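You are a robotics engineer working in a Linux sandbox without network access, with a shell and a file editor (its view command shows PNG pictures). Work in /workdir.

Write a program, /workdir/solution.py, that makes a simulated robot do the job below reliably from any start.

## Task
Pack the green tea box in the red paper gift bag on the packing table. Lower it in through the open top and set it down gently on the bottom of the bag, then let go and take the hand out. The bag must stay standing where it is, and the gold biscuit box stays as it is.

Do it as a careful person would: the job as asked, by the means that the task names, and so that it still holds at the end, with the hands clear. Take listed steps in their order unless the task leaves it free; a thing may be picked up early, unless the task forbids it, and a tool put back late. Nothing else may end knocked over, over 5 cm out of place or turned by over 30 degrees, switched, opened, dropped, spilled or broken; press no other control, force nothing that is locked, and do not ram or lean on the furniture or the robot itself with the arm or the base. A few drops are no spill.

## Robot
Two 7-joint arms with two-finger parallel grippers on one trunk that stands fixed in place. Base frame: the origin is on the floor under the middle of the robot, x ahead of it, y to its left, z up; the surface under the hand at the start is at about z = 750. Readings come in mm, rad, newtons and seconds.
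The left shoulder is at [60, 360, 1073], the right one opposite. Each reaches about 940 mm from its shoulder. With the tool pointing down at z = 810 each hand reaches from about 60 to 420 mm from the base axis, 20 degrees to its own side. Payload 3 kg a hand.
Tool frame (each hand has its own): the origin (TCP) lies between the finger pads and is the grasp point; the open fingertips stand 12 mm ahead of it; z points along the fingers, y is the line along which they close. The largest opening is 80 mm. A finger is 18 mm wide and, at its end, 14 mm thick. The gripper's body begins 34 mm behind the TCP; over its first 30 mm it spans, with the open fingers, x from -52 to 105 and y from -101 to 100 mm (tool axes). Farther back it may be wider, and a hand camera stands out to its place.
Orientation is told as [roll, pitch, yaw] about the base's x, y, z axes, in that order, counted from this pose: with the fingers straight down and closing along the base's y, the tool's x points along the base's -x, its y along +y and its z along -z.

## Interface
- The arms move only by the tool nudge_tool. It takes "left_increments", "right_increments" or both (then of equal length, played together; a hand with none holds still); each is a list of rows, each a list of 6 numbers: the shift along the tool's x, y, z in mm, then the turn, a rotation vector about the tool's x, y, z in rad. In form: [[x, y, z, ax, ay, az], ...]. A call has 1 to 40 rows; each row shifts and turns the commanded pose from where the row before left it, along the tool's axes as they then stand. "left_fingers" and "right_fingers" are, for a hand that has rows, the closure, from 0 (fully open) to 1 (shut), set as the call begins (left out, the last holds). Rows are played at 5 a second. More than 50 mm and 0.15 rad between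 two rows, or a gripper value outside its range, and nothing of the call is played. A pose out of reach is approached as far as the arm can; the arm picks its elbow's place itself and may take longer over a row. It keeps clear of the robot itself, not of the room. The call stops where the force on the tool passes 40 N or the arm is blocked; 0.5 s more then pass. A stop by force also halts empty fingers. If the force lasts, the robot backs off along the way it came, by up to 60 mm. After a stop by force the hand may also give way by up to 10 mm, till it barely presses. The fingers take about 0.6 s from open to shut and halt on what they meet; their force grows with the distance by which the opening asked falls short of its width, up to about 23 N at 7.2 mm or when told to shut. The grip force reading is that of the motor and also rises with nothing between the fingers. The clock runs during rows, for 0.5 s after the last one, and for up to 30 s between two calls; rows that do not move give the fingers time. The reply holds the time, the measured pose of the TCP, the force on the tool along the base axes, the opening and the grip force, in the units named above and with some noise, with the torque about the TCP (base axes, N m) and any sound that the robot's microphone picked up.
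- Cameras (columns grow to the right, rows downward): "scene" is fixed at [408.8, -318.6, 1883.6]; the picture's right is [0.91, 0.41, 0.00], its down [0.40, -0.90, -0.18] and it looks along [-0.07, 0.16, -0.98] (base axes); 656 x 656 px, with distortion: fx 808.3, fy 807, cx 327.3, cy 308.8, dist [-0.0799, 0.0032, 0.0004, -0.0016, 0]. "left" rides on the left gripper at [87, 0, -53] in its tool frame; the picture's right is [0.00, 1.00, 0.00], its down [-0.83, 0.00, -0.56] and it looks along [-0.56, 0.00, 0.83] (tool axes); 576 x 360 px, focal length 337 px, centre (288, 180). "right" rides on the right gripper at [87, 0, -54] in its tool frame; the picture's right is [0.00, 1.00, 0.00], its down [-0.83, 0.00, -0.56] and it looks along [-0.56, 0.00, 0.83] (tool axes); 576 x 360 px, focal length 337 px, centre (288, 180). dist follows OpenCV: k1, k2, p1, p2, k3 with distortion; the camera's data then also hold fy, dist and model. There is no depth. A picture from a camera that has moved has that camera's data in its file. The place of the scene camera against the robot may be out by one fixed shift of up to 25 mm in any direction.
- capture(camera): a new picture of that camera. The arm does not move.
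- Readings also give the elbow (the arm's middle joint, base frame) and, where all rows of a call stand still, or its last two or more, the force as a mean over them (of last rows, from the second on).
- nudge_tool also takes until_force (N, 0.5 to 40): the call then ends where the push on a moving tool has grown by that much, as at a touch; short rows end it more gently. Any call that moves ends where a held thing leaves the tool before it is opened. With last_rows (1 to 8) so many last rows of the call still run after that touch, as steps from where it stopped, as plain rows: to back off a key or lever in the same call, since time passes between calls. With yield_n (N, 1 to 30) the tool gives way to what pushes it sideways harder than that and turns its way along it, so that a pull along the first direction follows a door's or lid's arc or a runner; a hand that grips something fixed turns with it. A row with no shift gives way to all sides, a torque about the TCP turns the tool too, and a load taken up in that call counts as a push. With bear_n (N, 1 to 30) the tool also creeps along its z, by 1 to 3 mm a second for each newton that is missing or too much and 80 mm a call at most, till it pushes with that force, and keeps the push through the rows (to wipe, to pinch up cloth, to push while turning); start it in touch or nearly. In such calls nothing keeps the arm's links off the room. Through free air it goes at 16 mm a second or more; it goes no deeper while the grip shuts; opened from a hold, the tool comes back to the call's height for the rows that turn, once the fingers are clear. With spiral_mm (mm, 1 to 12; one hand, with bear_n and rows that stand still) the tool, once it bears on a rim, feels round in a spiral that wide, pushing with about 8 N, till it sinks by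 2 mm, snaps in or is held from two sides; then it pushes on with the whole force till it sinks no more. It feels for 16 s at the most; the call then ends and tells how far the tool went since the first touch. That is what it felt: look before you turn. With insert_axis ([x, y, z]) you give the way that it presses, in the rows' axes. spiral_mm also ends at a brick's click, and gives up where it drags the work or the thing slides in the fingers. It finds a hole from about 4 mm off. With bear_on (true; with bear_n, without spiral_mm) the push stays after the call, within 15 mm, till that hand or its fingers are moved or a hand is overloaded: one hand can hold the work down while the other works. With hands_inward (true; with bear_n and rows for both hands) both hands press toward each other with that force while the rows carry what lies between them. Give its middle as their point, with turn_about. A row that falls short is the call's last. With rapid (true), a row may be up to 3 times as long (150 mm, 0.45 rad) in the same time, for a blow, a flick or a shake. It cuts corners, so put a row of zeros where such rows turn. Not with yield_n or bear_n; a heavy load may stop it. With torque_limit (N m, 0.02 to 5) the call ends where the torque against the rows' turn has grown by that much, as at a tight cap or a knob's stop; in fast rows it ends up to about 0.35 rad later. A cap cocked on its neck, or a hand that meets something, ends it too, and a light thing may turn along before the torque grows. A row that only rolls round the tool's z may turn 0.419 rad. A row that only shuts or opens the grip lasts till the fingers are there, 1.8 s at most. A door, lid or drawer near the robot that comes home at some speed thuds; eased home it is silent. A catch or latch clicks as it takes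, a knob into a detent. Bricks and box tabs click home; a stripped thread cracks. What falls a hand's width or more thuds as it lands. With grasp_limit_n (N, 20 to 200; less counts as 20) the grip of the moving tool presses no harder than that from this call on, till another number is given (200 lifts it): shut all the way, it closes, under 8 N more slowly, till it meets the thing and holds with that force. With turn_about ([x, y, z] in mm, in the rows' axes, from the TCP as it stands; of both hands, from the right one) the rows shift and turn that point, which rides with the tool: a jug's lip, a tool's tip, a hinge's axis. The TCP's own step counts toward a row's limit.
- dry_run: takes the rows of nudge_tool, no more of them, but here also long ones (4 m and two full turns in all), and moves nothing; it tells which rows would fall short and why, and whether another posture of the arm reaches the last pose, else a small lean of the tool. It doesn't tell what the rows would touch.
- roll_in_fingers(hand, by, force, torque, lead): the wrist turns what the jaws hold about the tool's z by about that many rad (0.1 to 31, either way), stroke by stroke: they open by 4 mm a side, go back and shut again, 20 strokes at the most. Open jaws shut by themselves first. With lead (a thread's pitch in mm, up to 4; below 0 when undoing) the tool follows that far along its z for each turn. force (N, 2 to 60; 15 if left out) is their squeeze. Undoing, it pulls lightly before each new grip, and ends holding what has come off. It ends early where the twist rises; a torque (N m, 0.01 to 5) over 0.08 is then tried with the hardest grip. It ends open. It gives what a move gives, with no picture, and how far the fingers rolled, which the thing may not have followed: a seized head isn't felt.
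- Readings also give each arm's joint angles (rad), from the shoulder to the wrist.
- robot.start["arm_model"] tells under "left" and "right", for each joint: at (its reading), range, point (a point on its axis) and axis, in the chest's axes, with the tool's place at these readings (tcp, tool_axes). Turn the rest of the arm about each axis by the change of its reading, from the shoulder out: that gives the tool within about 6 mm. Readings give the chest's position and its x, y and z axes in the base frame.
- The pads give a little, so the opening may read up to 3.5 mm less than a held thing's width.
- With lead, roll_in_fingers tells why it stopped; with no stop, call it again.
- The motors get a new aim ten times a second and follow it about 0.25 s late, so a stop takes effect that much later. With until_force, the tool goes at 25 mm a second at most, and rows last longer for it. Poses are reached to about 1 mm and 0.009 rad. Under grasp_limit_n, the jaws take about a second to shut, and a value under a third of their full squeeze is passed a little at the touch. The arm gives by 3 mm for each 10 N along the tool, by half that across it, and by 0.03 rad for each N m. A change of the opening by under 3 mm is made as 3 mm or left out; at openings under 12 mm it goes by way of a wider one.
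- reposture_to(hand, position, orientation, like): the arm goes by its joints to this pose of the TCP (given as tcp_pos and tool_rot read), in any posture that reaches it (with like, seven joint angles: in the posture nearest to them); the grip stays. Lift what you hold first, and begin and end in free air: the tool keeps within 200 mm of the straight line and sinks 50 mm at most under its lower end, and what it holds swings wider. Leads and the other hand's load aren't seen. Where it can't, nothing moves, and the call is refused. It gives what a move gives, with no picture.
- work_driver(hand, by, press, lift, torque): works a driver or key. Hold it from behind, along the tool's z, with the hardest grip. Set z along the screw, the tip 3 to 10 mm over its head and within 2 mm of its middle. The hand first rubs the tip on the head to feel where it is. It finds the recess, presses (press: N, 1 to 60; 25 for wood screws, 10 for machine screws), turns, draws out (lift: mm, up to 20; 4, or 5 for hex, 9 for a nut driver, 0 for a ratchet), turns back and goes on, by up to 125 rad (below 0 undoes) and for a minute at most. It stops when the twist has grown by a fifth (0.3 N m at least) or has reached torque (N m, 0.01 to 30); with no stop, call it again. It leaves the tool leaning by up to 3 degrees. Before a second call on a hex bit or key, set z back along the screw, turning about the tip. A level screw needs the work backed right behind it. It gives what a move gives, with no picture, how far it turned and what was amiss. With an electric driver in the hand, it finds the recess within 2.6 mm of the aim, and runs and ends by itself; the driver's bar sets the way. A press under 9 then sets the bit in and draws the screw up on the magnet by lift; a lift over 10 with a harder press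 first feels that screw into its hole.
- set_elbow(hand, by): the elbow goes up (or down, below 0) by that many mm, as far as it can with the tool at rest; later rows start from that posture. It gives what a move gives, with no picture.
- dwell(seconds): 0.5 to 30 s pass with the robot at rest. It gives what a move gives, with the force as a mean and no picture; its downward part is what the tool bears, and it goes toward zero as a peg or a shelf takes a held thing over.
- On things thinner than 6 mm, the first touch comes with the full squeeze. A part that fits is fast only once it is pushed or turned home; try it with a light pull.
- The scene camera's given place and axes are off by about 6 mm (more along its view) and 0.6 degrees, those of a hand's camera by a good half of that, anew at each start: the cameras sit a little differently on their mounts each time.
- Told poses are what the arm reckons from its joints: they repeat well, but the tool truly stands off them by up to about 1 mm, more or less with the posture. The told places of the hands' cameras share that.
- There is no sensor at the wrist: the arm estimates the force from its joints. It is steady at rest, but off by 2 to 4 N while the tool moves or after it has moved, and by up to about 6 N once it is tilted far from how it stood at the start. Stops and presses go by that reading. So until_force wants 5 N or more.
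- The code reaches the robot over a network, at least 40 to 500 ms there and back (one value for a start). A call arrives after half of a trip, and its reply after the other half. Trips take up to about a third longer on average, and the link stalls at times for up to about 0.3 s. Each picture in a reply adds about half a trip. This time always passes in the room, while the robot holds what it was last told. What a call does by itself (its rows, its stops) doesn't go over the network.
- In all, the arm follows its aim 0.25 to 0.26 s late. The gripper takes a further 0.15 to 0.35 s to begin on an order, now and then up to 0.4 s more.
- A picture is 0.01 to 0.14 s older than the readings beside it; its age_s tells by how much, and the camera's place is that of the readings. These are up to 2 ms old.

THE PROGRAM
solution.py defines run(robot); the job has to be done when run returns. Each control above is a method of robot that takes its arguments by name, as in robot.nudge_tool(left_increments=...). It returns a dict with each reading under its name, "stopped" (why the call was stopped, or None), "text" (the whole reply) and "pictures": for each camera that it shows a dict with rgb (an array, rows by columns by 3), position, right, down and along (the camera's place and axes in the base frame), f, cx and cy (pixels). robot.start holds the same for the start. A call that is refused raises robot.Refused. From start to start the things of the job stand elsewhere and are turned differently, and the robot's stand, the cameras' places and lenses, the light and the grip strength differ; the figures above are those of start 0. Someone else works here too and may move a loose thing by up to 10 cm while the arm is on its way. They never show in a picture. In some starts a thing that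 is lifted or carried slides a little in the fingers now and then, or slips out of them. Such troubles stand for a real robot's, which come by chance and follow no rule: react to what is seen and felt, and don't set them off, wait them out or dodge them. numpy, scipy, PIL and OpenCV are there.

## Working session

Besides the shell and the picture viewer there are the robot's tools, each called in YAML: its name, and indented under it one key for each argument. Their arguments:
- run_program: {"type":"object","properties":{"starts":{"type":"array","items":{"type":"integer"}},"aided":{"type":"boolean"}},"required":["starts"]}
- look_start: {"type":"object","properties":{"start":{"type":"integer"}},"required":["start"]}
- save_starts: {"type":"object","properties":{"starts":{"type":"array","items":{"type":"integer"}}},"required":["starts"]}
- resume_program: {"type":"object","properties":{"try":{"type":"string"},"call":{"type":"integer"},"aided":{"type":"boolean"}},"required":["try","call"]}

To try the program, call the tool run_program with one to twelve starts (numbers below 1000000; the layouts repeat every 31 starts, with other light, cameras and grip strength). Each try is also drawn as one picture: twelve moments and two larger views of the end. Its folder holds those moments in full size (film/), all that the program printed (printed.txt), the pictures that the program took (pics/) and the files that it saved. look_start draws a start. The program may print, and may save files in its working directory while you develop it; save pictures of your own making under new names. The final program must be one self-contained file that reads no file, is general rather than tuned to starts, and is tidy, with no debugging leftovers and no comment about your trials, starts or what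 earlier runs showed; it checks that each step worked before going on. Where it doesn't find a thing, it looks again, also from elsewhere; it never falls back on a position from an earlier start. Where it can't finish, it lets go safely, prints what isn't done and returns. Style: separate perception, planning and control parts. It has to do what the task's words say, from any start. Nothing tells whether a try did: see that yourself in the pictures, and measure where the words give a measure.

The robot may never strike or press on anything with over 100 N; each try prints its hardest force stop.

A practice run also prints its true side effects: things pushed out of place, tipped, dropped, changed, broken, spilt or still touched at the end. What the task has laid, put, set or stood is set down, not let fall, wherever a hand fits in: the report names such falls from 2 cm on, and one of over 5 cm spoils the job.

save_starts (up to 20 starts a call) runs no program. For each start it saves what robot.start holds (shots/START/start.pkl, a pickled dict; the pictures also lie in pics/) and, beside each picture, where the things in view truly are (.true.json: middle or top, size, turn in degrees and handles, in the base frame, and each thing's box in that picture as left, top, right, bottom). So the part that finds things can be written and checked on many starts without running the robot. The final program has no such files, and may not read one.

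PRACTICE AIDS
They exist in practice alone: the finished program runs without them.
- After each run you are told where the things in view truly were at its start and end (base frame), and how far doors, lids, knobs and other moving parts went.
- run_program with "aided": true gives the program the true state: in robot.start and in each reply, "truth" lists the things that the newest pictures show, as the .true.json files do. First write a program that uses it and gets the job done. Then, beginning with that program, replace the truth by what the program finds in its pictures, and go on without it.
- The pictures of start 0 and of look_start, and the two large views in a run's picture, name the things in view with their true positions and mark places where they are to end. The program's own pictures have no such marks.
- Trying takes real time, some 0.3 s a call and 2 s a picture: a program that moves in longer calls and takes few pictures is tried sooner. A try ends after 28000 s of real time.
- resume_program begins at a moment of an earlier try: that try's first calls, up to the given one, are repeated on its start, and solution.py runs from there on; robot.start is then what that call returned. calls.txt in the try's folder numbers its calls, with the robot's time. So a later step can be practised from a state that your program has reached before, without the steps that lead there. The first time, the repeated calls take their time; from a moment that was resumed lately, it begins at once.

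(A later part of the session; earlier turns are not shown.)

```bash
cd /workdir; cat src/2_planning.py
```

```text
# ======================================================================================================
# Planning
# ======================================================================================================

FULL_OPENING = 80.0
CAMERA_IN_TOOL = np.array([87.0, 0.0, -54.0])
CAMERA_SLANT = np.radians(34.2)     # between the hand camera's view and the fingers
LOOK_AHEAD = np.radians(8.5)        # the middle of the picture's free part lies this far above its centre
TRAVEL_Z = RIM_Z + 45.0             # the lowest point of hand and load stays above this on the way
FLOORS = (TABLE_Z + 20.0, TABLE_Z + 150.0, TRAVEL_Z)    # a load goes no higher than it has to
SLIDE_FLOOR = TABLE_Z + 35.0        # lower down, a load that has slid in the fingers may meet the table
PARKING_Z, PARKING_RADIUS = RIM_Z + 280.0, 320.0        # of an idle hand, from its shoulder
PILLAR_SIZE = (150.0, 150.0, 480.0)                     # what of an arm stays round its shoulder in any posture
SWIVELS = (0.0, 0.5, -0.5)          # turns of the upper arm that give different postures for one pose
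STAND_OFF = 85.0                    # from where a grasp is checked, along the fingers
RELEASE_OPENING, PEN_OPENING = 56.0, 44.0
AMPLE = 12.0                        # the room left to things that are not to be touched
MARGINS = ((AMPLE, 6.0), (1.0,), (-8.0,))               # less will do where things stand too close for more

PACKING_LEAN = np.radians(22.0)
PACKING_OFFSET, PACKING_DEPTH = 28.0, 9.0     # the grip's place: behind the box's middle, below its top
ENTRY_ALONG = 56.0                            # the hand passes between the cord handle and the bag's end

# The way in: the TCP's place across the bag, its height, and how much of an eased lean may still be left.
# The box enters in the middle, the hand steps back to let the camera in, then forward for its rear housing.
ENTRY = ((-28, 460, 1.0), (-28, 370, 0.8), (-28, 310, 0.45), (-51, 292, 0), (-51, 268, 0), (-39, 248, 0), (-39, 225, 0),
         (-43, 180, 0))

# Tipping a flat box up: one fingertip hooks behind it while the other presses on its top. Each row holds the
# box's turn, the hook's shift outward and upward from its circle round the front edge, and the hand's roll.
HOOK = np.array([0.0, -40.0, 12.0])
HOOK_BEARING, HOOK_RADIUS, PIVOT_AHEAD = np.radians(19.8), 95.7, 50.0
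TIPPING = ((0, -13, 5, -9), (0, 0, 5, -9), (0, 0, -8.5, -9), (0, 0, -8.5, -9), (12, 0, -8.5, 3), (24, 0, -8, 15),
           (36, 0, -5, 27), (48, 0, -1, 35), (60, 0, 0, 36), (72, 0, 2, 36), (86, 0, 6, 36))

# Dragging a box under the fingertips: they lean, so as to bear on it with an edge, and turn it only along a wide bend.
FINGERTIP = np.array([9.0, 7.0, 12.0])
DRAG_OPENINGS, DRAG_BEND = (64.0, 30.0), 120.0

# Spheres (x, y, z, radius) in the tool's frame: palm, rear housing, camera, flange and wrist; then one finger.
HAND_SPHERES = np.array([*([0, y, z, 26] for y in (-76, -38, 0, 38, 76) for z in (-61, -88)),
                         [-40, 0, -65, 23], [92.5, 0, -68, 18.5], [55, 0, -85, 12],
                         [0, 70, -133, 27], [0, -70, -133, 27],
                         [0, 0, -140, 46], [0, 0, -190, 50], [0, 0, -240, 50]], float)
FINGER_SPHERES = np.array([*([x, 7, z, 7] for x in (-3, 3) for z in (4, -7)),
                           [0, 11, -19, 10], [0, 15, -31, 11]], float)
BOX_EDGES = np.array([p for p in product(np.linspace(-0.5, 0.5, 5), repeat=3) if np.sum(np.abs(p) == 0.5) > 1])


@dataclass
class Scene:
    bag: Bag = None
    tea: Block = None
    gold: Block = None
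    clutter: Clutter = None

    @property
    def bystanders(self):
        """What no part of the robot may touch while it handles the tea box."""
        return [thing for thing in (self.bag and self.bag.block, self.gold, self.clutter) if thing]

    @property
    def everything(self):
        return self.bystanders + [self.tea] * bool(self.tea)


def as_spheres(points):
    return np.column_stack([points, np.zeros(len(points))])


def edge_spheres(box):
    return as_spheres(box.centre + (BOX_EDGES * box.size) @ box.axes.T)


def hand_spheres(pose, opening):
    finger = FINGER_SPHERES + [0, opening / 2, 0, 0]
    spheres = np.vstack([HAND_SPHERES, finger, finger * [1, -1, 1, 1]])
    return np.column_stack([pose.point + spheres[:, :3] @ pose.axes.T, spheres[:, 3]])


def lowest(spheres):
    return np.min(spheres[:, 2] - spheres[:, 3])


def gap_to(spheres, obstacles):
    return min((np.min(obstacle.distance(spheres[:, :3]) - spheres[:, 3]) for obstacle in obstacles), default=np.inf)


def gap_between(spheres, others):
    return np.min(cdist(spheres[:, :3], others[:, :3]) - spheres[:, 3:] - others[:, 3])


def first_of(plans):
    return next(filter(None, plans), None)


# ---- One arm -----------------------------------------------------------------------------------------

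class Chain:
    """The kinematics of one arm."""

    def __init__(self, hand, model, chest, joints, tool):
        self.hand, self.tool = hand, Frame(np.zeros(3), np.eye(3))
        self.outward = 1.0 if hand == "left" else -1.0
        self.rest = np.array(model["at"], float)
        self.points = chest.point + np.array(model["point"]) @ chest.axes.T
        self.axes = np.array(model["axis"]) @ chest.axes.T
        self.axes /= np.linalg.norm(self.axes, axis=1, keepdims=True)
        self.low, self.high = (np.array(model["range"]) + [0.15, -0.15]).T
        self.middle = (self.low + self.high) / 2
        self.low[[3, 5]] = 0.62, 0.2        # a straight elbow or wrist can't follow a line
        self.pillars = [Block.resting(self.shoulder * [1, side, 1], 0.0, PILLAR_SIZE) for side in (1, -1)]
        self.twists = np.zeros((len(self.rest), 4, 4))
        self.twists[:, :3, :3] = np.cross(np.eye(3), self.axes[:, None])
        self.twists[:, :3, 3] = np.cross(self.points, self.axes)
        moved = self.forward(joints)[2]
        self.tool = Frame((tool.point - moved.point) @ moved.axes, moved.axes.T @ tool.axes)
        points, _, stretched = self.forward(np.where(np.arange(len(joints)) == 3, self.low, joints))
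        self.span = np.linalg.norm(points[5] - self.shoulder)
        self.wrist = (points[5] - stretched.point) @ stretched.axes

    @property
    def shoulder(self):
        return self.points[0]

    def forward(self, joints):
        """The points and axes of the joints, and the tool's frame."""
        angles = (joints - self.rest)[:, None, None]
        turns = np.eye(4) + np.sin(angles) * self.twists + (1 - np.cos(angles)) * (self.twists @ self.twists)
        links = np.array(list(accumulate(turns, np.matmul)))
        turned, shifts = links[:, :3, :3], links[:, :3, 3]
        return ((turned @ self.points[..., None])[..., 0] + shifts, (turned @ self.axes[..., None])[..., 0],
                Frame(turned[-1] @ self.tool.point + shifts[-1], turned[-1] @ self.tool.axes))

    def is_too_far(self, pose):
        """Whether the wrist would have to be farther from the shoulder than the arm is long."""
        x, y, z = (self.shoulder - pose.point) @ pose.axes
        return np.hypot(np.hypot(x, y) - np.hypot(*self.wrist[:2]), z - self.wrist[2]) > self.span + 3.0

    def track(self, joints, pose, length=500.0):
        """The nearest joints that give the pose, or None."""
        for _ in range(10):
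            points, axes, tool = self.forward(joints)
            turn = cv2.Rodrigues(pose.axes @ tool.axes.T)[0][:, 0]
            error = np.concatenate([(pose.point - tool.point) / length, turn])
            if np.linalg.norm(error) < 2e-3:
                return joints
            jacobian = np.hstack([np.cross(axes, tool.point - points) / length, axes]).T
            joints = joints + jacobian.T @ np.linalg.solve(jacobian @ jacobian.T + 1e-4 * np.eye(6), error)
        return None

    def link_spheres(self, joints):
        points, axes, _ = self.forward(joints)
        wrist, bulge = points[5], -78 * self.outward * axes[5]
        upper_arm = np.linspace(points[0], points[2], 4)[1:]
        forearm = np.linspace(points[3], wrist, 5)[:-1] + np.outer([0, 0.2, 0.6, 0.9], bulge)
        centres = np.vstack([upper_arm, forearm, wrist, wrist + bulge / 2, wrist + bulge])
        return np.column_stack([centres, [70] * 3 + [70, 60, 45, 42] + [52] * 3])


@dataclass(frozen=True, eq=False)
class Stance:
    """An arm's state: where it is, how far its fingers are open and what they hold, in the tool's frame."""
    chain: Chain
    pose: Pose
    joints: np.ndarray
    opening: float = FULL_OPENING
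    load: Block = None

    def tool_spheres(self, pose):
        """Hand and load, were the hand in that pose."""
        hand = hand_spheres(pose, self.opening)
        return np.vstack([hand, edge_spheres(self.load.carried_by(pose))]) if self.load else hand

    @cached_property
    def spheres(self):
        return np.vstack([self.tool_spheres(self.pose), self.chain.link_spheres(self.joints)])

    @property
    def room_to_pillars(self):
        """What is left over the room that hand and wrist need from them."""
        hand, wrist = self.spheres[:len(HAND_SPHERES)], self.spheres[-3:]
        return min(gap_to(hand, self.chain.pillars) - 50.0, gap_to(wrist, self.chain.pillars) - 10.0)

    def above(self, pose, floor=TRAVEL_Z):
        """That pose, raised as far as hand and load need to be above the floor."""
        return pose.shifted(max(floor - lowest(self.tool_spheres(pose)), 0) * UP)


@dataclass
class Motion:
    start: Stance
    waypoints: list
    stances: list     # close together along the way

    @property
    def hand(self):
        return self.start.chain.hand

    @property
    def end(self):
        return self.stances[-1]

    @property
    def spheres(self):
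        return np.vstack([stance.spheres for stance in self.stances])

    def keeps_clear(self, obstacles, margin):
        """Whether it stays that far from each obstacle, or draws away from one that it begins nearer to."""
        for obstacle in obstacles:
            at_start = gap_to(self.start.spheres, [obstacle]) - 1.0
            for stance in self.stances:
                gone = flat_distance(stance.pose.point, self.start.pose.point)
                if gap_to(stance.spheres, [obstacle]) < min(margin, at_start + 0.1 * gone):
                    return False
        return (lowest(self.spheres) > TABLE_Z - 10.0
                and min(stance.room_to_pillars for stance in self.stances) > min(0.0, self.start.room_to_pillars - 1.0))


def follow(stance, waypoints):
    """The motion along the waypoints, or None if the arm can't make it."""
    if any(map(stance.chain.is_too_far, waypoints)):
        return None
    low, high = np.minimum(stance.chain.low, stance.joints - 0.02), np.maximum(stance.chain.high, stance.joints + 0.02)
    stances = [stance]
    for waypoint in waypoints:
        for pose in stances[-1].pose.steps_to(waypoint, 25.0 if stance.load else 50.0, 0.25):
            joints = stance.chain.track(stances[-1].joints, pose)
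            if joints is None or np.any((joints < low) | (joints > high)):
                return None
            stances.append(replace(stance, pose=pose, joints=joints))
    return Motion(stance, list(waypoints), stances[1:])


def plainest(stance, target, swivel):
    """The arm in its plainest posture, facing the target, with the upper arm turned by swivel."""
    chain = stance.chain
    joints = np.array([azimuth(target - chain.shoulder) - swivel, 0.0, swivel, 1.6, 0.0, 1.5, chain.middle[6]])
    return replace(stance, pose=Pose.of(chain.forward(joints)[2]), joints=joints)


def repostured(stance, swivel):
    """The same pose, reached from the plainest posture; or None."""
    motion = follow(plainest(stance, stance.pose.point, swivel), [stance.pose])
    return motion and motion.end


# ---- Free motions ------------------------------------------------------------------------------------

def plan_travel(stance, goal, obstacles, margin=AMPLE, floor=TRAVEL_Z):
    """Up to the floor, over and down to the goal, turning whichever way round the wrist allows."""
    start, end = stance.above(stance.pose, floor), stance.above(goal, floor)
    if stance.chain.is_too_far(goal) or stance.chain.is_too_far(end):
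        return None
    short = wrap(end.heading - start.heading)
    inward = at_height(stance.chain.shoulder - (start.point + end.point) / 2, 0)
    swings = [short] + [short - np.copysign(2 * np.pi, short)] * (floor >= TRAVEL_Z)
    for detour, swing in product((0.0, 0.2, -0.3), swings):
        over = [start.towards(end, share, swing).shifted(np.sin(np.pi * share) * detour * inward)
                for share in np.linspace(0, 1, 7)]
        motion = follow(stance, [stance.above(pose, floor) for pose in over] + [goal])
        if motion and motion.keeps_clear(obstacles, margin):
            return motion
    return None


def can_leave(stance, way, obstacles, margin):
    """Whether the arm can go that way and then straight up."""
    motion = follow(stance, way + [stance.above(way[-1])])
    return bool(motion) and motion.keeps_clear(obstacles, margin)


def plan_stroke(stance, way, obstacles, margin):
    """The motion along that way, if it keeps clear and the arm can rise from its end."""
    motion = follow(stance, way)
    clear = motion and motion.keeps_clear(obstacles, margin) and can_leave(motion.end, way[-1:], obstacles, margin)
    return motion if clear else None


def plan_lift(stance, obstacles):
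    """Take hand and load up over the bag's height, drifting away from whatever stands close."""
    def crowding(motion):
        gaps = np.array([gap_to(passing.spheres, obstacles) for passing in motion.stances])
        return np.sum(np.maximum(25.0 - gaps, 0) ** 2) + flat_distance(stance.pose.point, motion.end.pose.point)

    drifts = [np.zeros(3)] + [25.0 * direction(stance.pose.heading + k * np.pi / 4) for k in range(8)]
    raised = (stance.pose.shifted(drift + 60 * UP) for drift in drifts)
    motions = (follow(stance, [pose, stance.above(pose)]) for pose in raised)
    return min(filter(None, motions), key=crowding, default=None)


def look_pose(target, heading, distance, slant):
    """The pose whose camera sees the target from that distance, and that far from straight above on its own side."""
    pose = Pose(target + distance * (np.cos(slant) * UP + np.sin(slant) * direction(heading)),
                heading, slant - CAMERA_SLANT + LOOK_AHEAD)
    return pose.shifted(-pose.axes @ CAMERA_IN_TOOL)


def plan_look(stances, target, headings, distance, obstacles):
    """A motion to see the target from as nearly above as an arm can; earlier stances are preferred."""
    for slants, stance in product(((0, -12, 12), (-24, 24, -36, 36)), stances):
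        near_first = sorted(headings, key=lambda heading: abs(wrap(heading - stance.pose.heading)))
        for slant, heading in product(np.radians(slants), near_first):
            goal = stance.above(look_pose(target, heading, distance, slant), TRAVEL_Z + 30)
            motion = plan_travel(stance, goal, obstacles)
< truncated lines 306-443 >
...im_points + 4 * UP), []
    for ease, twist in product(np.radians([0, 10, 20]), np.radians([5, 13])):
        for entry in (Entry(side, twist, ease) for side in (1, -1)):
            waypoints = entry.waypoints(scene.bag)
            carry = plan_travel(stance, waypoints[0], scene.bystanders)
            descent = carry and follow(carry.end, waypoints[1:] + [resting_pose(waypoints[-1], stance.load)])
            if descent:
                rim_gap = gap_between(stance.chain.link_spheres(descent.end.joints), rim)
                packings.append(Packing(entry, carry, descent, rim_gap))
        if any(packing.rim_gap > -4.0 for packing in packings):
            break
    usable = [packing for packing in packings if packing.rim_gap > -10.0]
    return max(usable, key=lambda packing: packing.rim_gap, default=None)


def packing_grips(box):
    return [Grip(box.yaw + flip, PACKING_LEAN, PACKING_OFFSET, PACKING_DEPTH, opening)
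            for opening, flip in product((70.0, 54.0), (0.0, np.pi))]


def can_pack(stance, scene):
    """Whether that arm could lower the box into the bag at all."""
    box = Block.resting(np.zeros(2), 0.0, UPRIGHT)
    loaded = replace(stance, opening=UPRIGHT[1], load=box.seen_from(packing_grips(box)[0].on(box)))
    return any(plan_packing(plainest(loaded, scene.bag.centre, swivel), scene) for swivel in SWIVELS)


# ---- The next step -----------------------------------------------------------------------------------

@dataclass
class Pack:
    """Take the upright box into the bag."""
    pick: Pick
    lift: Motion


@dataclass
class Move:
    """Take a thing and put it down elsewhere or another way up."""
    pick: Pick
    carry: Motion


@dataclass
class Tip:
    """Turn the flat box, which is too wide to grip, onto its side."""
    approach: Motion
    stroke: Motion
    after: Block


@dataclass
class Drag:
    """Slide the box over the table under the fingertips."""
    approach: Motion
    stroke: Motion
    after: Block


def shifting_grips(box):
    """Grips for taking the box elsewhere as it is, the plainest first, each with the lean at which it is let go."""
    leans, offsets = (0, -20, 20, -35, 35, -50), (0, 18, -18, 35, -35)
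    holds = sorted(product(leans, offsets), key=lambda hold: abs(hold[0]) + abs(hold[1]))
    return [(Grip(box.yaw + flip, np.radians(lean), offset, depth, opening), np.radians(lean))
            for (opening, depth), (lean, offset), flip in product(((70.0, 14.0), (54.0, 9.0)), holds, (0.0, np.pi))]


def standing_grips(box):
    """Grips near one end of a box on its side, each with the lean at which the box then stands upright."""
    return [(Grip(box.yaw + flip, lean, -np.sign(lean) * 45.0, 22.0, opening), lean - np.sign(lean) * np.pi / 2)
            for opening, lean, flip in product((70.0, 56.0), np.radians([-45, 35, -55, -35]), (0.0, np.pi))]


def tipping_way(box, outward, side):
    pivot = at_height(box.centre, TABLE_Z) + PIVOT_AHEAD * direction(outward)
    way = []
    for turn, ahead, higher, roll in TIPPING:
        bearing = HOOK_BEARING + np.radians(turn)
        hook = (pivot + (ahead - HOOK_RADIUS * np.cos(bearing)) * direction(outward)
                + (higher + HOOK_RADIUS * np.sin(bearing)) * UP)
        pose = Pose(hook, outward + side * np.pi / 2, 0.0, side * np.radians(roll))
        way.append(pose.shifted(-pose.axes @ (HOOK * [1, side, 1])))
    return way


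def pressing_poses(box, opening):
    """Poses in which both fingertips touch the box's top, the most central and upright first."""
    spots = [box.axes @ [along, across, box.size[2] / 2] for along, across in product((0, 40, -40), (0, 22, -22))]
    for spot, lean, bearing in product(sorted(spots, key=np.linalg.norm), np.radians([15, -15, 30, -30, 45, -45]),
                                       np.radians(np.arange(90, 450, 30))):
        pose = Pose(box.centre + spot, box.yaw + bearing, lean)
        tips = pose.point + np.outer([1, -1], (opening / 2 + FINGERTIP[1]) * pose.axes[:, 1])
        if np.all(box.distance(tips - 10 * UP) < -5.0):
            yield pose.shifted(-pose.axes @ (FINGERTIP * [np.sign(lean), 0, 1]))


def sliding_path(box, goal):
    turn = wrap(goal.yaw - box.yaw, np.pi)
    return [Block.resting(box.centre + share * (goal.centre - box.centre), box.yaw + share * turn, box.size)
            for share in np.linspace(0, 1, 9)]


def can_slide(box, goal, obstacles):
    """Whether the way is long enough for the turn, and leaves room or at least no less than there is."""
    if flat_distance(box.centre, goal.centre) < 20 + DRAG_BEND * abs(wrap(goal.yaw - box.yaw, np.pi)):
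        return False
    gaps = (gap_to(edge_spheres(block), obstacles) for block in sliding_path(box, goal))
    needed = min(AMPLE / 2, next(gaps) - 1.0)
    return all(gap > needed for gap in gaps)


class StepPlanner:
    """Finds the step that takes the tea box on: from flat to its side, from there upright, from there into the bag.

    Where there is no room or no reach for that, the box is first shifted to a place that has both.
    """

    def __init__(self, stances, packers):
        self.stances = stances
        self.packing_stances = [stance for stance in stances if stance.chain.hand in packers]
        self.readiness = {}

    def next_step(self, scene):
        plans = {FLAT: (self.tipping, self.dragging), ON_SIDE: (self.standing_up, self.shifting, self.dragging),
                 UPRIGHT: (self.packing, self.shifting)}[scene.tea.size]
        return first_of(plan(scene, margin) for margins in MARGINS for plan in plans for margin in margins)

    def is_ready(self, scene):
        """Whether the box could be taken on from there with room to spare."""
        place = (*scene.tea.centre.round(), round(wrap(scene.tea.yaw, np.pi), 2))
        if place not in self.readiness:
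            onward = {FLAT: self.tipping, ON_SIDE: self.standing_up, UPRIGHT: self.packing}[scene.tea.size]
            self.readiness[place] = bool(onward(scene, AMPLE + 5))
        return self.readiness[place]

    @staticmethod
    def free_places(scene, size, stances):
        """Bare places for a box of that size within easy reach of those arms; near and roomy ones first."""
        places = level_grid(30.0, TABLE_Z).reshape(-1, 3)
        reach = cdist(places[:, :2], [stance.chain.shoulder[:2] for stance in stances])
        room = np.min([thing.distance(places) for thing in scene.bystanders], axis=0) - np.hypot(*size[:2]) / 2
        crowding = np.interp(room, (0.0, 60.0, 130.0), (270.0, 90.0, 0.0))
        cost = np.linalg.norm(places - scene.tea.centre, axis=1) + crowding
        usable = np.any((reach > 330) & (reach < 690), axis=1) & (room > 5.0)
        return places[usable][np.argsort(cost[usable])]

    def packing(self, scene, margin):
        for stance, grip in product(self.packing_stances, packing_grips(scene.tea)):
            pick = plan_pick(stance, grip, scene.tea, scene.bystanders, margin)
            lift = pick and plan_lift(pick.loaded, scene.bystanders)
            if lift and plan_packing(lift.end, scene):
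                return Pack(pick, lift)
        return None

    def picks(self, grips, scene, margin):
        """The first few picks from each stance with those grips, each with its lean for letting go."""
        for stance in self.stances:
            picks = ((plan_pick(stance, grip, scene.tea, scene.bystanders, margin), lean) for grip, lean in grips)
            yield from islice((pair for pair in picks if pair[0]), 3)

    def endings(self, loaded, lean, scene):
        """Poses at which the held box can be let go, each with the scene that it leaves; short ways first."""
        size = as_resting(loaded.load.carried_by(replace(loaded.pose, lean=lean))).size
        places = self.free_places(scene, size, self.packing_stances)[:60]
        swings = [0, 45, -45, 90, -90] + [135, -135, 170, -170] * (size != scene.tea.size)
        options = sorted(product(enumerate(places), swings), key=lambda option: option[0][0] + abs(option[1]) / 15)
        for (_, place), swing in options:
            pose = pose_to_put(loaded.load, place, loaded.pose.heading + np.radians(swing), lean)
            after = replace(scene, tea=Block.resting(place, pose.heading, size))
            grips = packing_grips(after.tea) if size == UPRIGHT else dict(standing_grips(after.tea))
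            if ((size != scene.tea.size or displacement(after.tea, scene.tea, 65.0) > 20.0)
                    and has_room_to_put(pose, loaded.load, scene.bystanders, AMPLE)
                    and any(hand_fits(grip, after.tea, scene.bystanders, AMPLE + 5) for grip in grips)):
                yield pose, after

    def moving(self, grips, scene, margin):
        choices = ((pick, *ending) for pick, lean in self.picks(grips, scene, margin)
                   for ending in islice(self.endings(pick.loaded, lean, scene), 70))
        for floor, same_choices in zip(FLOORS, tee(choices, len(FLOORS))):
            for pick, pose, after in same_choices:
                carry = plan_put(pick.loaded, pose, scene.bystanders, AMPLE, floor)
                if carry and self.is_ready(after):
                    return Move(pick, carry)
        return None

    def shifting(self, scene, margin):
        return self.moving(shifting_grips(scene.tea), scene, margin)

    def standing_up(self, scene, margin):
        return self.moving(standing_grips(scene.tea), scene, margin)

    def stroking(self, way, opening, scene, margin):
        """The approach to a way of the open fingers and the stroke along it, or None."""
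        stances = [replace(stance, opening=opening) for stance in self.stances
                   if not any(map(stance.chain.is_too_far, way))]
        if not stances or gap_to(np.vstack([hand_spheres(pose, opening) for pose in way]), scene.bystanders) < margin:
            return None
        for chain in dict.fromkeys(stance.chain for stance in stances):
            trial = repostured(Stance(chain, way[0], chain.rest), 0.0)
            for stance in stances if trial and follow(trial, way[1:]) else ():
                approach = stance.chain is chain and plan_travel(stance, way[0], scene.everything, margin)
                stroke = approach and plan_stroke(approach.end, way[1:], scene.bystanders, margin)
                if stroke:
                    return approach, stroke
        return None

    def tipping(self, scene, margin):
        box = scene.tea
        landings = {outward: Block.resting(box.centre + (PIVOT_AHEAD + 30) * direction(outward), box.yaw, ON_SIDE)
                    for outward in (box.yaw + np.pi / 2, box.yaw - np.pi / 2)}
        room = {outward: gap_to(edge_spheres(landed), scene.bystanders) for outward, landed in landings.items()}
        for outward, side in product(sorted(room, key=room.get, reverse=True), (1, -1)):
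            way = tipping_way(box, outward, side)
            way = [way[0].shifted(STAND_OFF * UP), *way, way[-1].shifted(STAND_OFF * UP)]
            motions = room[outward] > max(margin, 1.0) and self.stroking(way, FULL_OPENING, scene, margin)
            if motions:
                return Tip(*motions, landings[outward])
        return None

    def drag_goals(self, scene):
        """Where the box could slide: to where it can be taken on, else one slide short of that, else to more room."""
        box, obstacles, direct, indirect = scene.tea, scene.bystanders, [], []
        places = self.free_places(scene, box.size, self.stances)[:150]
        for place, turn in product(places, np.radians([0, 30, -30, 60, -60, 89])):
            goal = Block.resting(place, box.yaw + turn, box.size)
            if can_slide(box, goal, obstacles):
                direct.append(goal)
                if self.is_ready(replace(scene, tea=goal)):
                    yield goal
            else:
                indirect.append(goal)
        targets = list(islice((goal for goal in indirect if self.is_ready(replace(scene, tea=goal))), 6))
        stopovers = (goal for goal in direct if any(can_slide(goal, target, obstacles) for target in targets))
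        yield from islice(stopovers, 20)
        rooms = {goal: gap_to(edge_spheres(goal), obstacles) for goal in [box] + direct}
        yield from sorted((goal for goal in direct if rooms[goal] > rooms[box] + 15), key=rooms.get, reverse=True)[:20]

    def dragging(self, scene, margin):
        presses = ((opening, pose) for opening in DRAG_OPENINGS for pose in pressing_poses(scene.tea, opening)
                   if not all(stance.chain.is_too_far(pose) for stance in self.stances)
                   and gap_to(hand_sweep(pose, opening), scene.bystanders) > margin)
        presses = list(islice(presses, 80))
        for goal in islice(self.drag_goals(scene), 40) if presses else ():
            for opening, pose in presses:
                way = [pose.going_with(scene.tea, box) for box in sliding_path(scene.tea, goal)]
                way = [pose.backed(STAND_OFF), *way, way[-1].shifted(STAND_OFF * UP)]
                motions = self.stroking(way, opening, scene, margin)
                if motions:
                    return Drag(*motions, goal)
        return None


def poses_to_put_back(stance, taken_from, scene):
    """Where a held box can be let go: where it came from, or else at the nearest free places."""
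    yield taken_from
    endings = StepPlanner([stance], [stance.chain.hand]).endings(stance, level_lean(taken_from, stance.load), scene)
    yield from (pose for pose, _ in islice(endings, 20))


# ---- Laying the pen back -----------------------------------------------------------------------------

def is_in_place(thing, before):
    return flat_distance(thing.centre, before.centre) < 30.0 and abs(wrap(thing.yaw - before.yaw)) < np.radians(18)


def pen_grips(pen):
    """Grips with the fingertips just above the table, the plainest first."""
    holds = sorted(product((0, -20, 20, -35, 35, -50), (0, 20, -20, 40, -40)), key=lambda hold: np.abs(hold).sum())
    for (lean, offset), flip in product(holds, (0.0, np.pi)):
        lean = np.radians(lean)
        height = 2.0 + FINGERTIP @ [abs(np.sin(lean)), 0, np.cos(lean)]
        yield Grip(pen.yaw + flip, lean, offset, PEN[2] - height, PEN_OPENING)


def plan_pen_return(stances, pen, before, obstacles):
    """The move that lays the pen as it lay before, or nearly so; or None."""
    places = [before.centre] + [before.centre + 18.0 * direction(before.yaw + k * np.pi / 4) for k in range(8)]
    for margin, floor, stance, grip in product((AMPLE, 6.0, 1.0), FLOORS, stances, pen_grips(pen)):
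        pick = plan_pick(stance, grip, pen, obstacles, margin)
        for place in places if pick else ():
            pose = pose_to_put(pick.loaded.load, place, grip.heading + before.yaw - pen.yaw, grip.lean)
            carry = plan_put(pick.loaded, pose, obstacles, margin, floor)
            if carry:
                return Move(pick, carry)
    return None
```

```bash
cd /workdir; sed -n 300,446p src/2_planning.py; cat src/3_control.py
```

```text
    """A motion to see the target from as nearly above as an arm can; earlier stances are preferred."""
    for slants, stance in product(((0, -12, 12), (-24, 24, -36, 36)), stances):
        near_first = sorted(headings, key=lambda heading: abs(wrap(heading - stance.pose.heading)))
        for slant, heading in product(np.radians(slants), near_first):
            goal = stance.above(look_pose(target, heading, distance, slant), TRAVEL_Z + 30)
            motion = plan_travel(stance, goal, obstacles)
            if motion:
                return motion
    return None


def plan_giving_way(idle, busy, swept, obstacles, margin):
    """The shortest motion that takes the idle arm out of the space that the busy one is going to sweep.

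    The hand ends high and near its own shoulder, where no furniture stands; it rises last if the busy arm is above it.
    """
    shoulder = at_height(idle.chain.shoulder, PARKING_Z)
    bearing, needed = azimuth(idle.pose.point - shoulder), min(margin, gap_between(idle.spheres, busy.spheres)) - 10
    for swing, turn in product(idle.chain.outward * np.radians(np.arange(0, 130, 10)), (0.0, 1.0, -1.0)):
        pose = Pose(shoulder + PARKING_RADIUS * direction(bearing + swing), idle.pose.heading + swing + turn, 0.0)
        if gap_between(idle.tool_spheres(pose), swept) < margin + 30:
            continue
        for z in (PARKING_Z, idle.above(pose.raised_to(TRAVEL_Z)).point[2]):
            away = plan_travel(idle, pose.raised_to(z), obstacles)
            motion = away and follow(idle, away.waypoints + [pose])
            if (motion and gap_between(motion.end.spheres, swept) > margin
                    and gap_between(motion.spheres, busy.spheres) > needed):
                return motion
    return None


# ---- Picking up and putting down ---------------------------------------------------------------------

@dataclass(frozen=True, eq=False)
class Grip:
    """How the fingers take a resting box, or the pen, across its width."""
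    heading: float      # about the box's length, one way or the other
    lean: float
    offset: float       # of the TCP from the box's middle, away from the camera
    depth: float        # of the TCP below the box's top
    opening: float

    def on(self, box):
        heading = self.heading + wrap(box.yaw - self.heading, np.pi)
        top = box.centre + box.size[2] / 2 * UP
        return Pose(top - self.offset * direction(heading) - self.depth * UP, heading, self.lean)


@dataclass
class Pick:
    grip: Grip
    approach: Motion
    descent: Motion
    loaded: Stance


def hand_sweep(pose, opening):
    """The space that the open hand needs between a pose and its stand-off."""
    return np.vstack([hand_spheres(pose.backed(back), opening) for back in np.linspace(0, STAND_OFF, 7)])


def hand_fits(grip, thing, obstacles, margin):
    spheres = hand_sweep(grip.on(thing), grip.opening)
    return gap_to(spheres, obstacles) > margin and gap_to(spheres, [thing]) > 2.0


def plan_pick(stance, grip, thing, obstacles, margin):
    if not hand_fits(grip, thing, obstacles, margin):
        return None
    pose = grip.on(thing)
    approach = plan_travel(replace(stance, opening=grip.opening), pose.backed(STAND_OFF), obstacles + [thing], margin)
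    descent = approach and follow(approach.end, [pose])
    if not descent or not descent.keeps_clear(obstacles, margin):
        return None
    return Pick(grip, approach, descent, replace(descent.end, opening=thing.size[1], load=thing.seen_from(pose)))


def resting_pose(pose, load):
    """That pose at the height at which the load touches the table."""
    return pose.shifted((TABLE_Z - load.carried_by(pose).corners[:, 2].min()) * UP)


def level_lean(pose, load):
    """The lean nearest to the pose's at which the load stands level."""
    height_axis = load.carried_by(pose).axes[:, 2]
    return pose.lean - wrap(np.arctan2(height_axis @ direction(pose.heading), height_axis[2]), np.pi / 2)


def as_resting(box):
    """A level box with its sides named as it rests."""
    upward = int(np.argmax(np.abs(box.axes[2])))
    length, width = sorted(set(range(3)) - {upward}, key=lambda axis: -box.size[axis])
    size = tuple(box.size[axis] for axis in (length, width, upward))
    return Block.resting(box.centre, azimuth(box.axes[:, length]), size)


def pose_to_put(load, place, heading, lean):
    """A pose that has the load's middle over that place."""
    pose = Pose(np.zeros(3), heading, lean)
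    return pose.shifted(at_height(place - load.carried_by(pose).centre, TABLE_Z))


def has_room_to_put(pose, load, obstacles, margin):
    resting = resting_pose(pose, load)
    spheres = np.vstack([hand_sweep(resting, RELEASE_OPENING), edge_spheres(load.carried_by(resting))])
    return gap_to(spheres, obstacles) > margin


def plan_put(stance, pose, obstacles, margin, floor):
    """Carry the load to above where it rests with the hand in that pose; the rest of the way down is felt."""
    if not has_room_to_put(pose, stance.load, obstacles, margin):
        return None
    resting = resting_pose(pose, stance.load)
    motion = plan_travel(stance, stance.above(resting, min(floor, SLIDE_FLOOR)), obstacles, margin, floor)
    freed = motion and replace(motion.end, opening=RELEASE_OPENING, load=None)
    return motion if freed and can_leave(freed, [resting, resting.backed(STAND_OFF)], obstacles, margin) else None


# ---- Into the bag ------------------------------------------------------------------------------------

@dataclass(frozen=True, eq=False)
class Entry:
    """One of the ways into the bag."""
    side: int           # towards which end
    twist: float        # turns the camera towards the bag's middle
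    ease: float         # less lean above the bag, where the arm reaches less far

    def waypoints(self, bag, lean=PACKING_LEAN):
        heading = bag.yaw + np.pi / 2 + self.side * self.twist
        return [Pose(bag.point(self.side * ENTRY_ALONG, across - 60 * np.sin(self.ease * share), height),
                     heading, lean - self.ease * share) for across, height, share in ENTRY]


@dataclass
class Packing:
    entry: Entry
    carry: Motion
    descent: Motion
    rim_gap: float      # between wrist and rim when the box stands on the bottom


def plan_packing(stance, scene):
    """Carry the held box over the bag and lower it to the bottom, by the plainest way that leaves the wrist room."""
    rim, packings = as_spheres(scene.bag.rim_points + 4 * UP), []
    for ease, twist in product(np.radians([0, 10, 20]), np.radians([5, 13])):
        for entry in (Entry(side, twist, ease) for side in (1, -1)):
            waypoints = entry.waypoints(scene.bag)
# ======================================================================================================
# Control
# ======================================================================================================

ROWS_PER_CALL = 40
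TOOL_AT_ZERO = np.diag([-1.0, 1.0, -1.0])
GUARD_FORCE, TOUCH_FORCE, DRAG_FORCE = 10.0, 6.0, 12.0

# The longest shift and turn of one row.
EMPTY_PACE, LOADED_PACE, GENTLE_PACE = (40.0, 0.13), (25.0, 0.08), (12.0, 0.06)
TIP_PACE, DRAG_PACE, CAREFUL_PACE, TOUCH_PACE = (5.0, 0.06), (2.5, 0.025), (5.0, 0.03), (1.5, 0.03)


class Setback(Exception):
    """A step did not turn out as it should."""


class Slip(Setback):
    def __init__(self, place):
        super().__init__("the load slipped out of the fingers")
        self.place = place


class Body:
    """Moves the arms and keeps their readings."""

    def __init__(self, robot):
        self.robot, self.readings = robot, robot.start
        chest = Frame(np.array(robot.start["chest position"], float), np.array(robot.start["chest axes"], float).T)
        self.chains = {hand: Chain(hand, robot.start["arm_model"][hand], chest, self.joints(hand), self.tool(hand))
                       for hand in HANDS}
        self.loads = dict.fromkeys(HANDS)

    def tool(self, hand):
        axes = Rotation.from_euler("xyz", self.readings[f"{hand}_tool_rot"]).as_matrix() @ TOOL_AT_ZERO
        return Frame(np.array(self.readings[f"{hand}_tcp_pos"], float), axes)

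    def pose(self, hand):
        return Pose.of(self.tool(hand))

    def opening(self, hand):
        return self.readings[f"{hand}_gripper_width"]

    def joints(self, hand):
        return np.array(self.readings[f"{hand}_joint angles"], float)

    def stance(self, hand):
        return Stance(self.chains[hand], self.pose(hand), self.joints(hand), self.opening(hand), self.loads[hand])

    def grips(self, hand, load):
        return abs(self.opening(hand) - load.size[1]) < 6.0

    def picture(self, camera):
        return self.robot.capture(camera=camera)["pictures"][camera]

    def command(self, control, **arguments):
        """Gives the reason for a stop, or None."""
        try:
            self.readings = control(**arguments)
        except self.robot.Refused as refusal:
            raise Setback(f"a move was refused ({refusal})") from refusal
        for holder in HANDS:
            if self.loads[holder] and not self.grips(holder, self.loads[holder]):
                self.loads[holder] = None
                raise Slip(self.tool(holder).point)
        return self.readings["stopped"]

    def nudge(self, hand, rows, **options):
        return self.command(self.robot.nudge_tool, **{f"{hand}_increments": rows}, **options)

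    def assume(self, stance):
        """Change to that posture of the arm; the hand ends where it is."""
        hand = stance.chain.hand
        if np.abs(stance.joints - self.joints(hand)).max() > 0.1:
            stopped = self.command(self.robot.reposture_to, hand=hand, like=stance.joints.tolist(),
                                   position=self.readings[f"{hand}_tcp_pos"],
                                   orientation=self.readings[f"{hand}_tool_rot"])
            if stopped:
                raise Setback(f"the {hand} arm did not change its posture ({stopped})")

    def play(self, hand, waypoints, pace, **options):
        """Go along the waypoints; gives why the hand did not get to their end, or None."""
        poses = [self.pose(hand)]
        for waypoint in waypoints:
            poses += poses[-1].steps_to(waypoint, *pace)
        for first in range(0, len(poses) - 1, ROWS_PER_CALL):
            part = poses[first:first + ROWS_PER_CALL + 1]
            rows = [[*map(float, (b.point - a.point) @ a.axes), *map(float, turn_vector(a.axes.T @ b.axes))]
                    for a, b in zip(part, part[1:])]
            stopped = self.nudge(hand, rows, **options)
            if stopped:
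                return stopped
            tool, aim = self.tool(hand), part[-1]
            shift, turn = aim.point - tool.point, turn_vector(tool.axes.T @ aim.axes)
            if np.linalg.norm(shift) > 10 or np.linalg.norm(turn) > 0.05:
                return "the arm fell short"
        return None

    def move(self, hand, waypoints, pace=None, **options):
        stopped = self.play(hand, waypoints, pace or (LOADED_PACE if self.loads[hand] else EMPTY_PACE), **options)
        if stopped:
            raise Setback(f"a move of the {hand} hand ended early ({stopped})")

    def feel_along(self, hand, waypoints):
        self.move(hand, waypoints, CAREFUL_PACE, until_force=GUARD_FORCE)

    def back_off(self, hand, distance):
        self.move(hand, [self.pose(hand).backed(distance)], LOADED_PACE)

    def set_fingers(self, hand, opening):
        self.loads[hand] = None
        for _ in range(3):
            if abs(self.opening(hand) - opening) < 2.0:
                return
            self.nudge(hand, [[0.0] * 6] * 4, **{f"{hand}_fingers": 1 - opening / FULL_OPENING})
        raise Setback("the fingers did not open")

    def take(self, hand, load):
        self.nudge(hand, [[0.0] * 6] * 5, **{f"{hand}_fingers": 1.0})
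        if not self.grips(hand, load):
            raise Setback("the fingers did not get hold")
        self.loads[hand] = load

    def touch_down(self, hand, slack):
        """Lower the load until it stands at the table's height; it may have slid down in the fingers by slack."""
        resting, height = resting_pose(self.pose(hand), self.loads[hand]), np.inf
        for _ in range(4):
            stopped = self.play(hand, [resting.shifted(-6 * UP)], TOUCH_PACE, until_force=TOUCH_FORCE)
            before, height = height, self.tool(hand).point[2] - resting.point[2]
            if height < 3.0 or (height < slack and before - height < 2.0):
                return
        raise Setback(f"the load did not come to rest ({stopped})")
```

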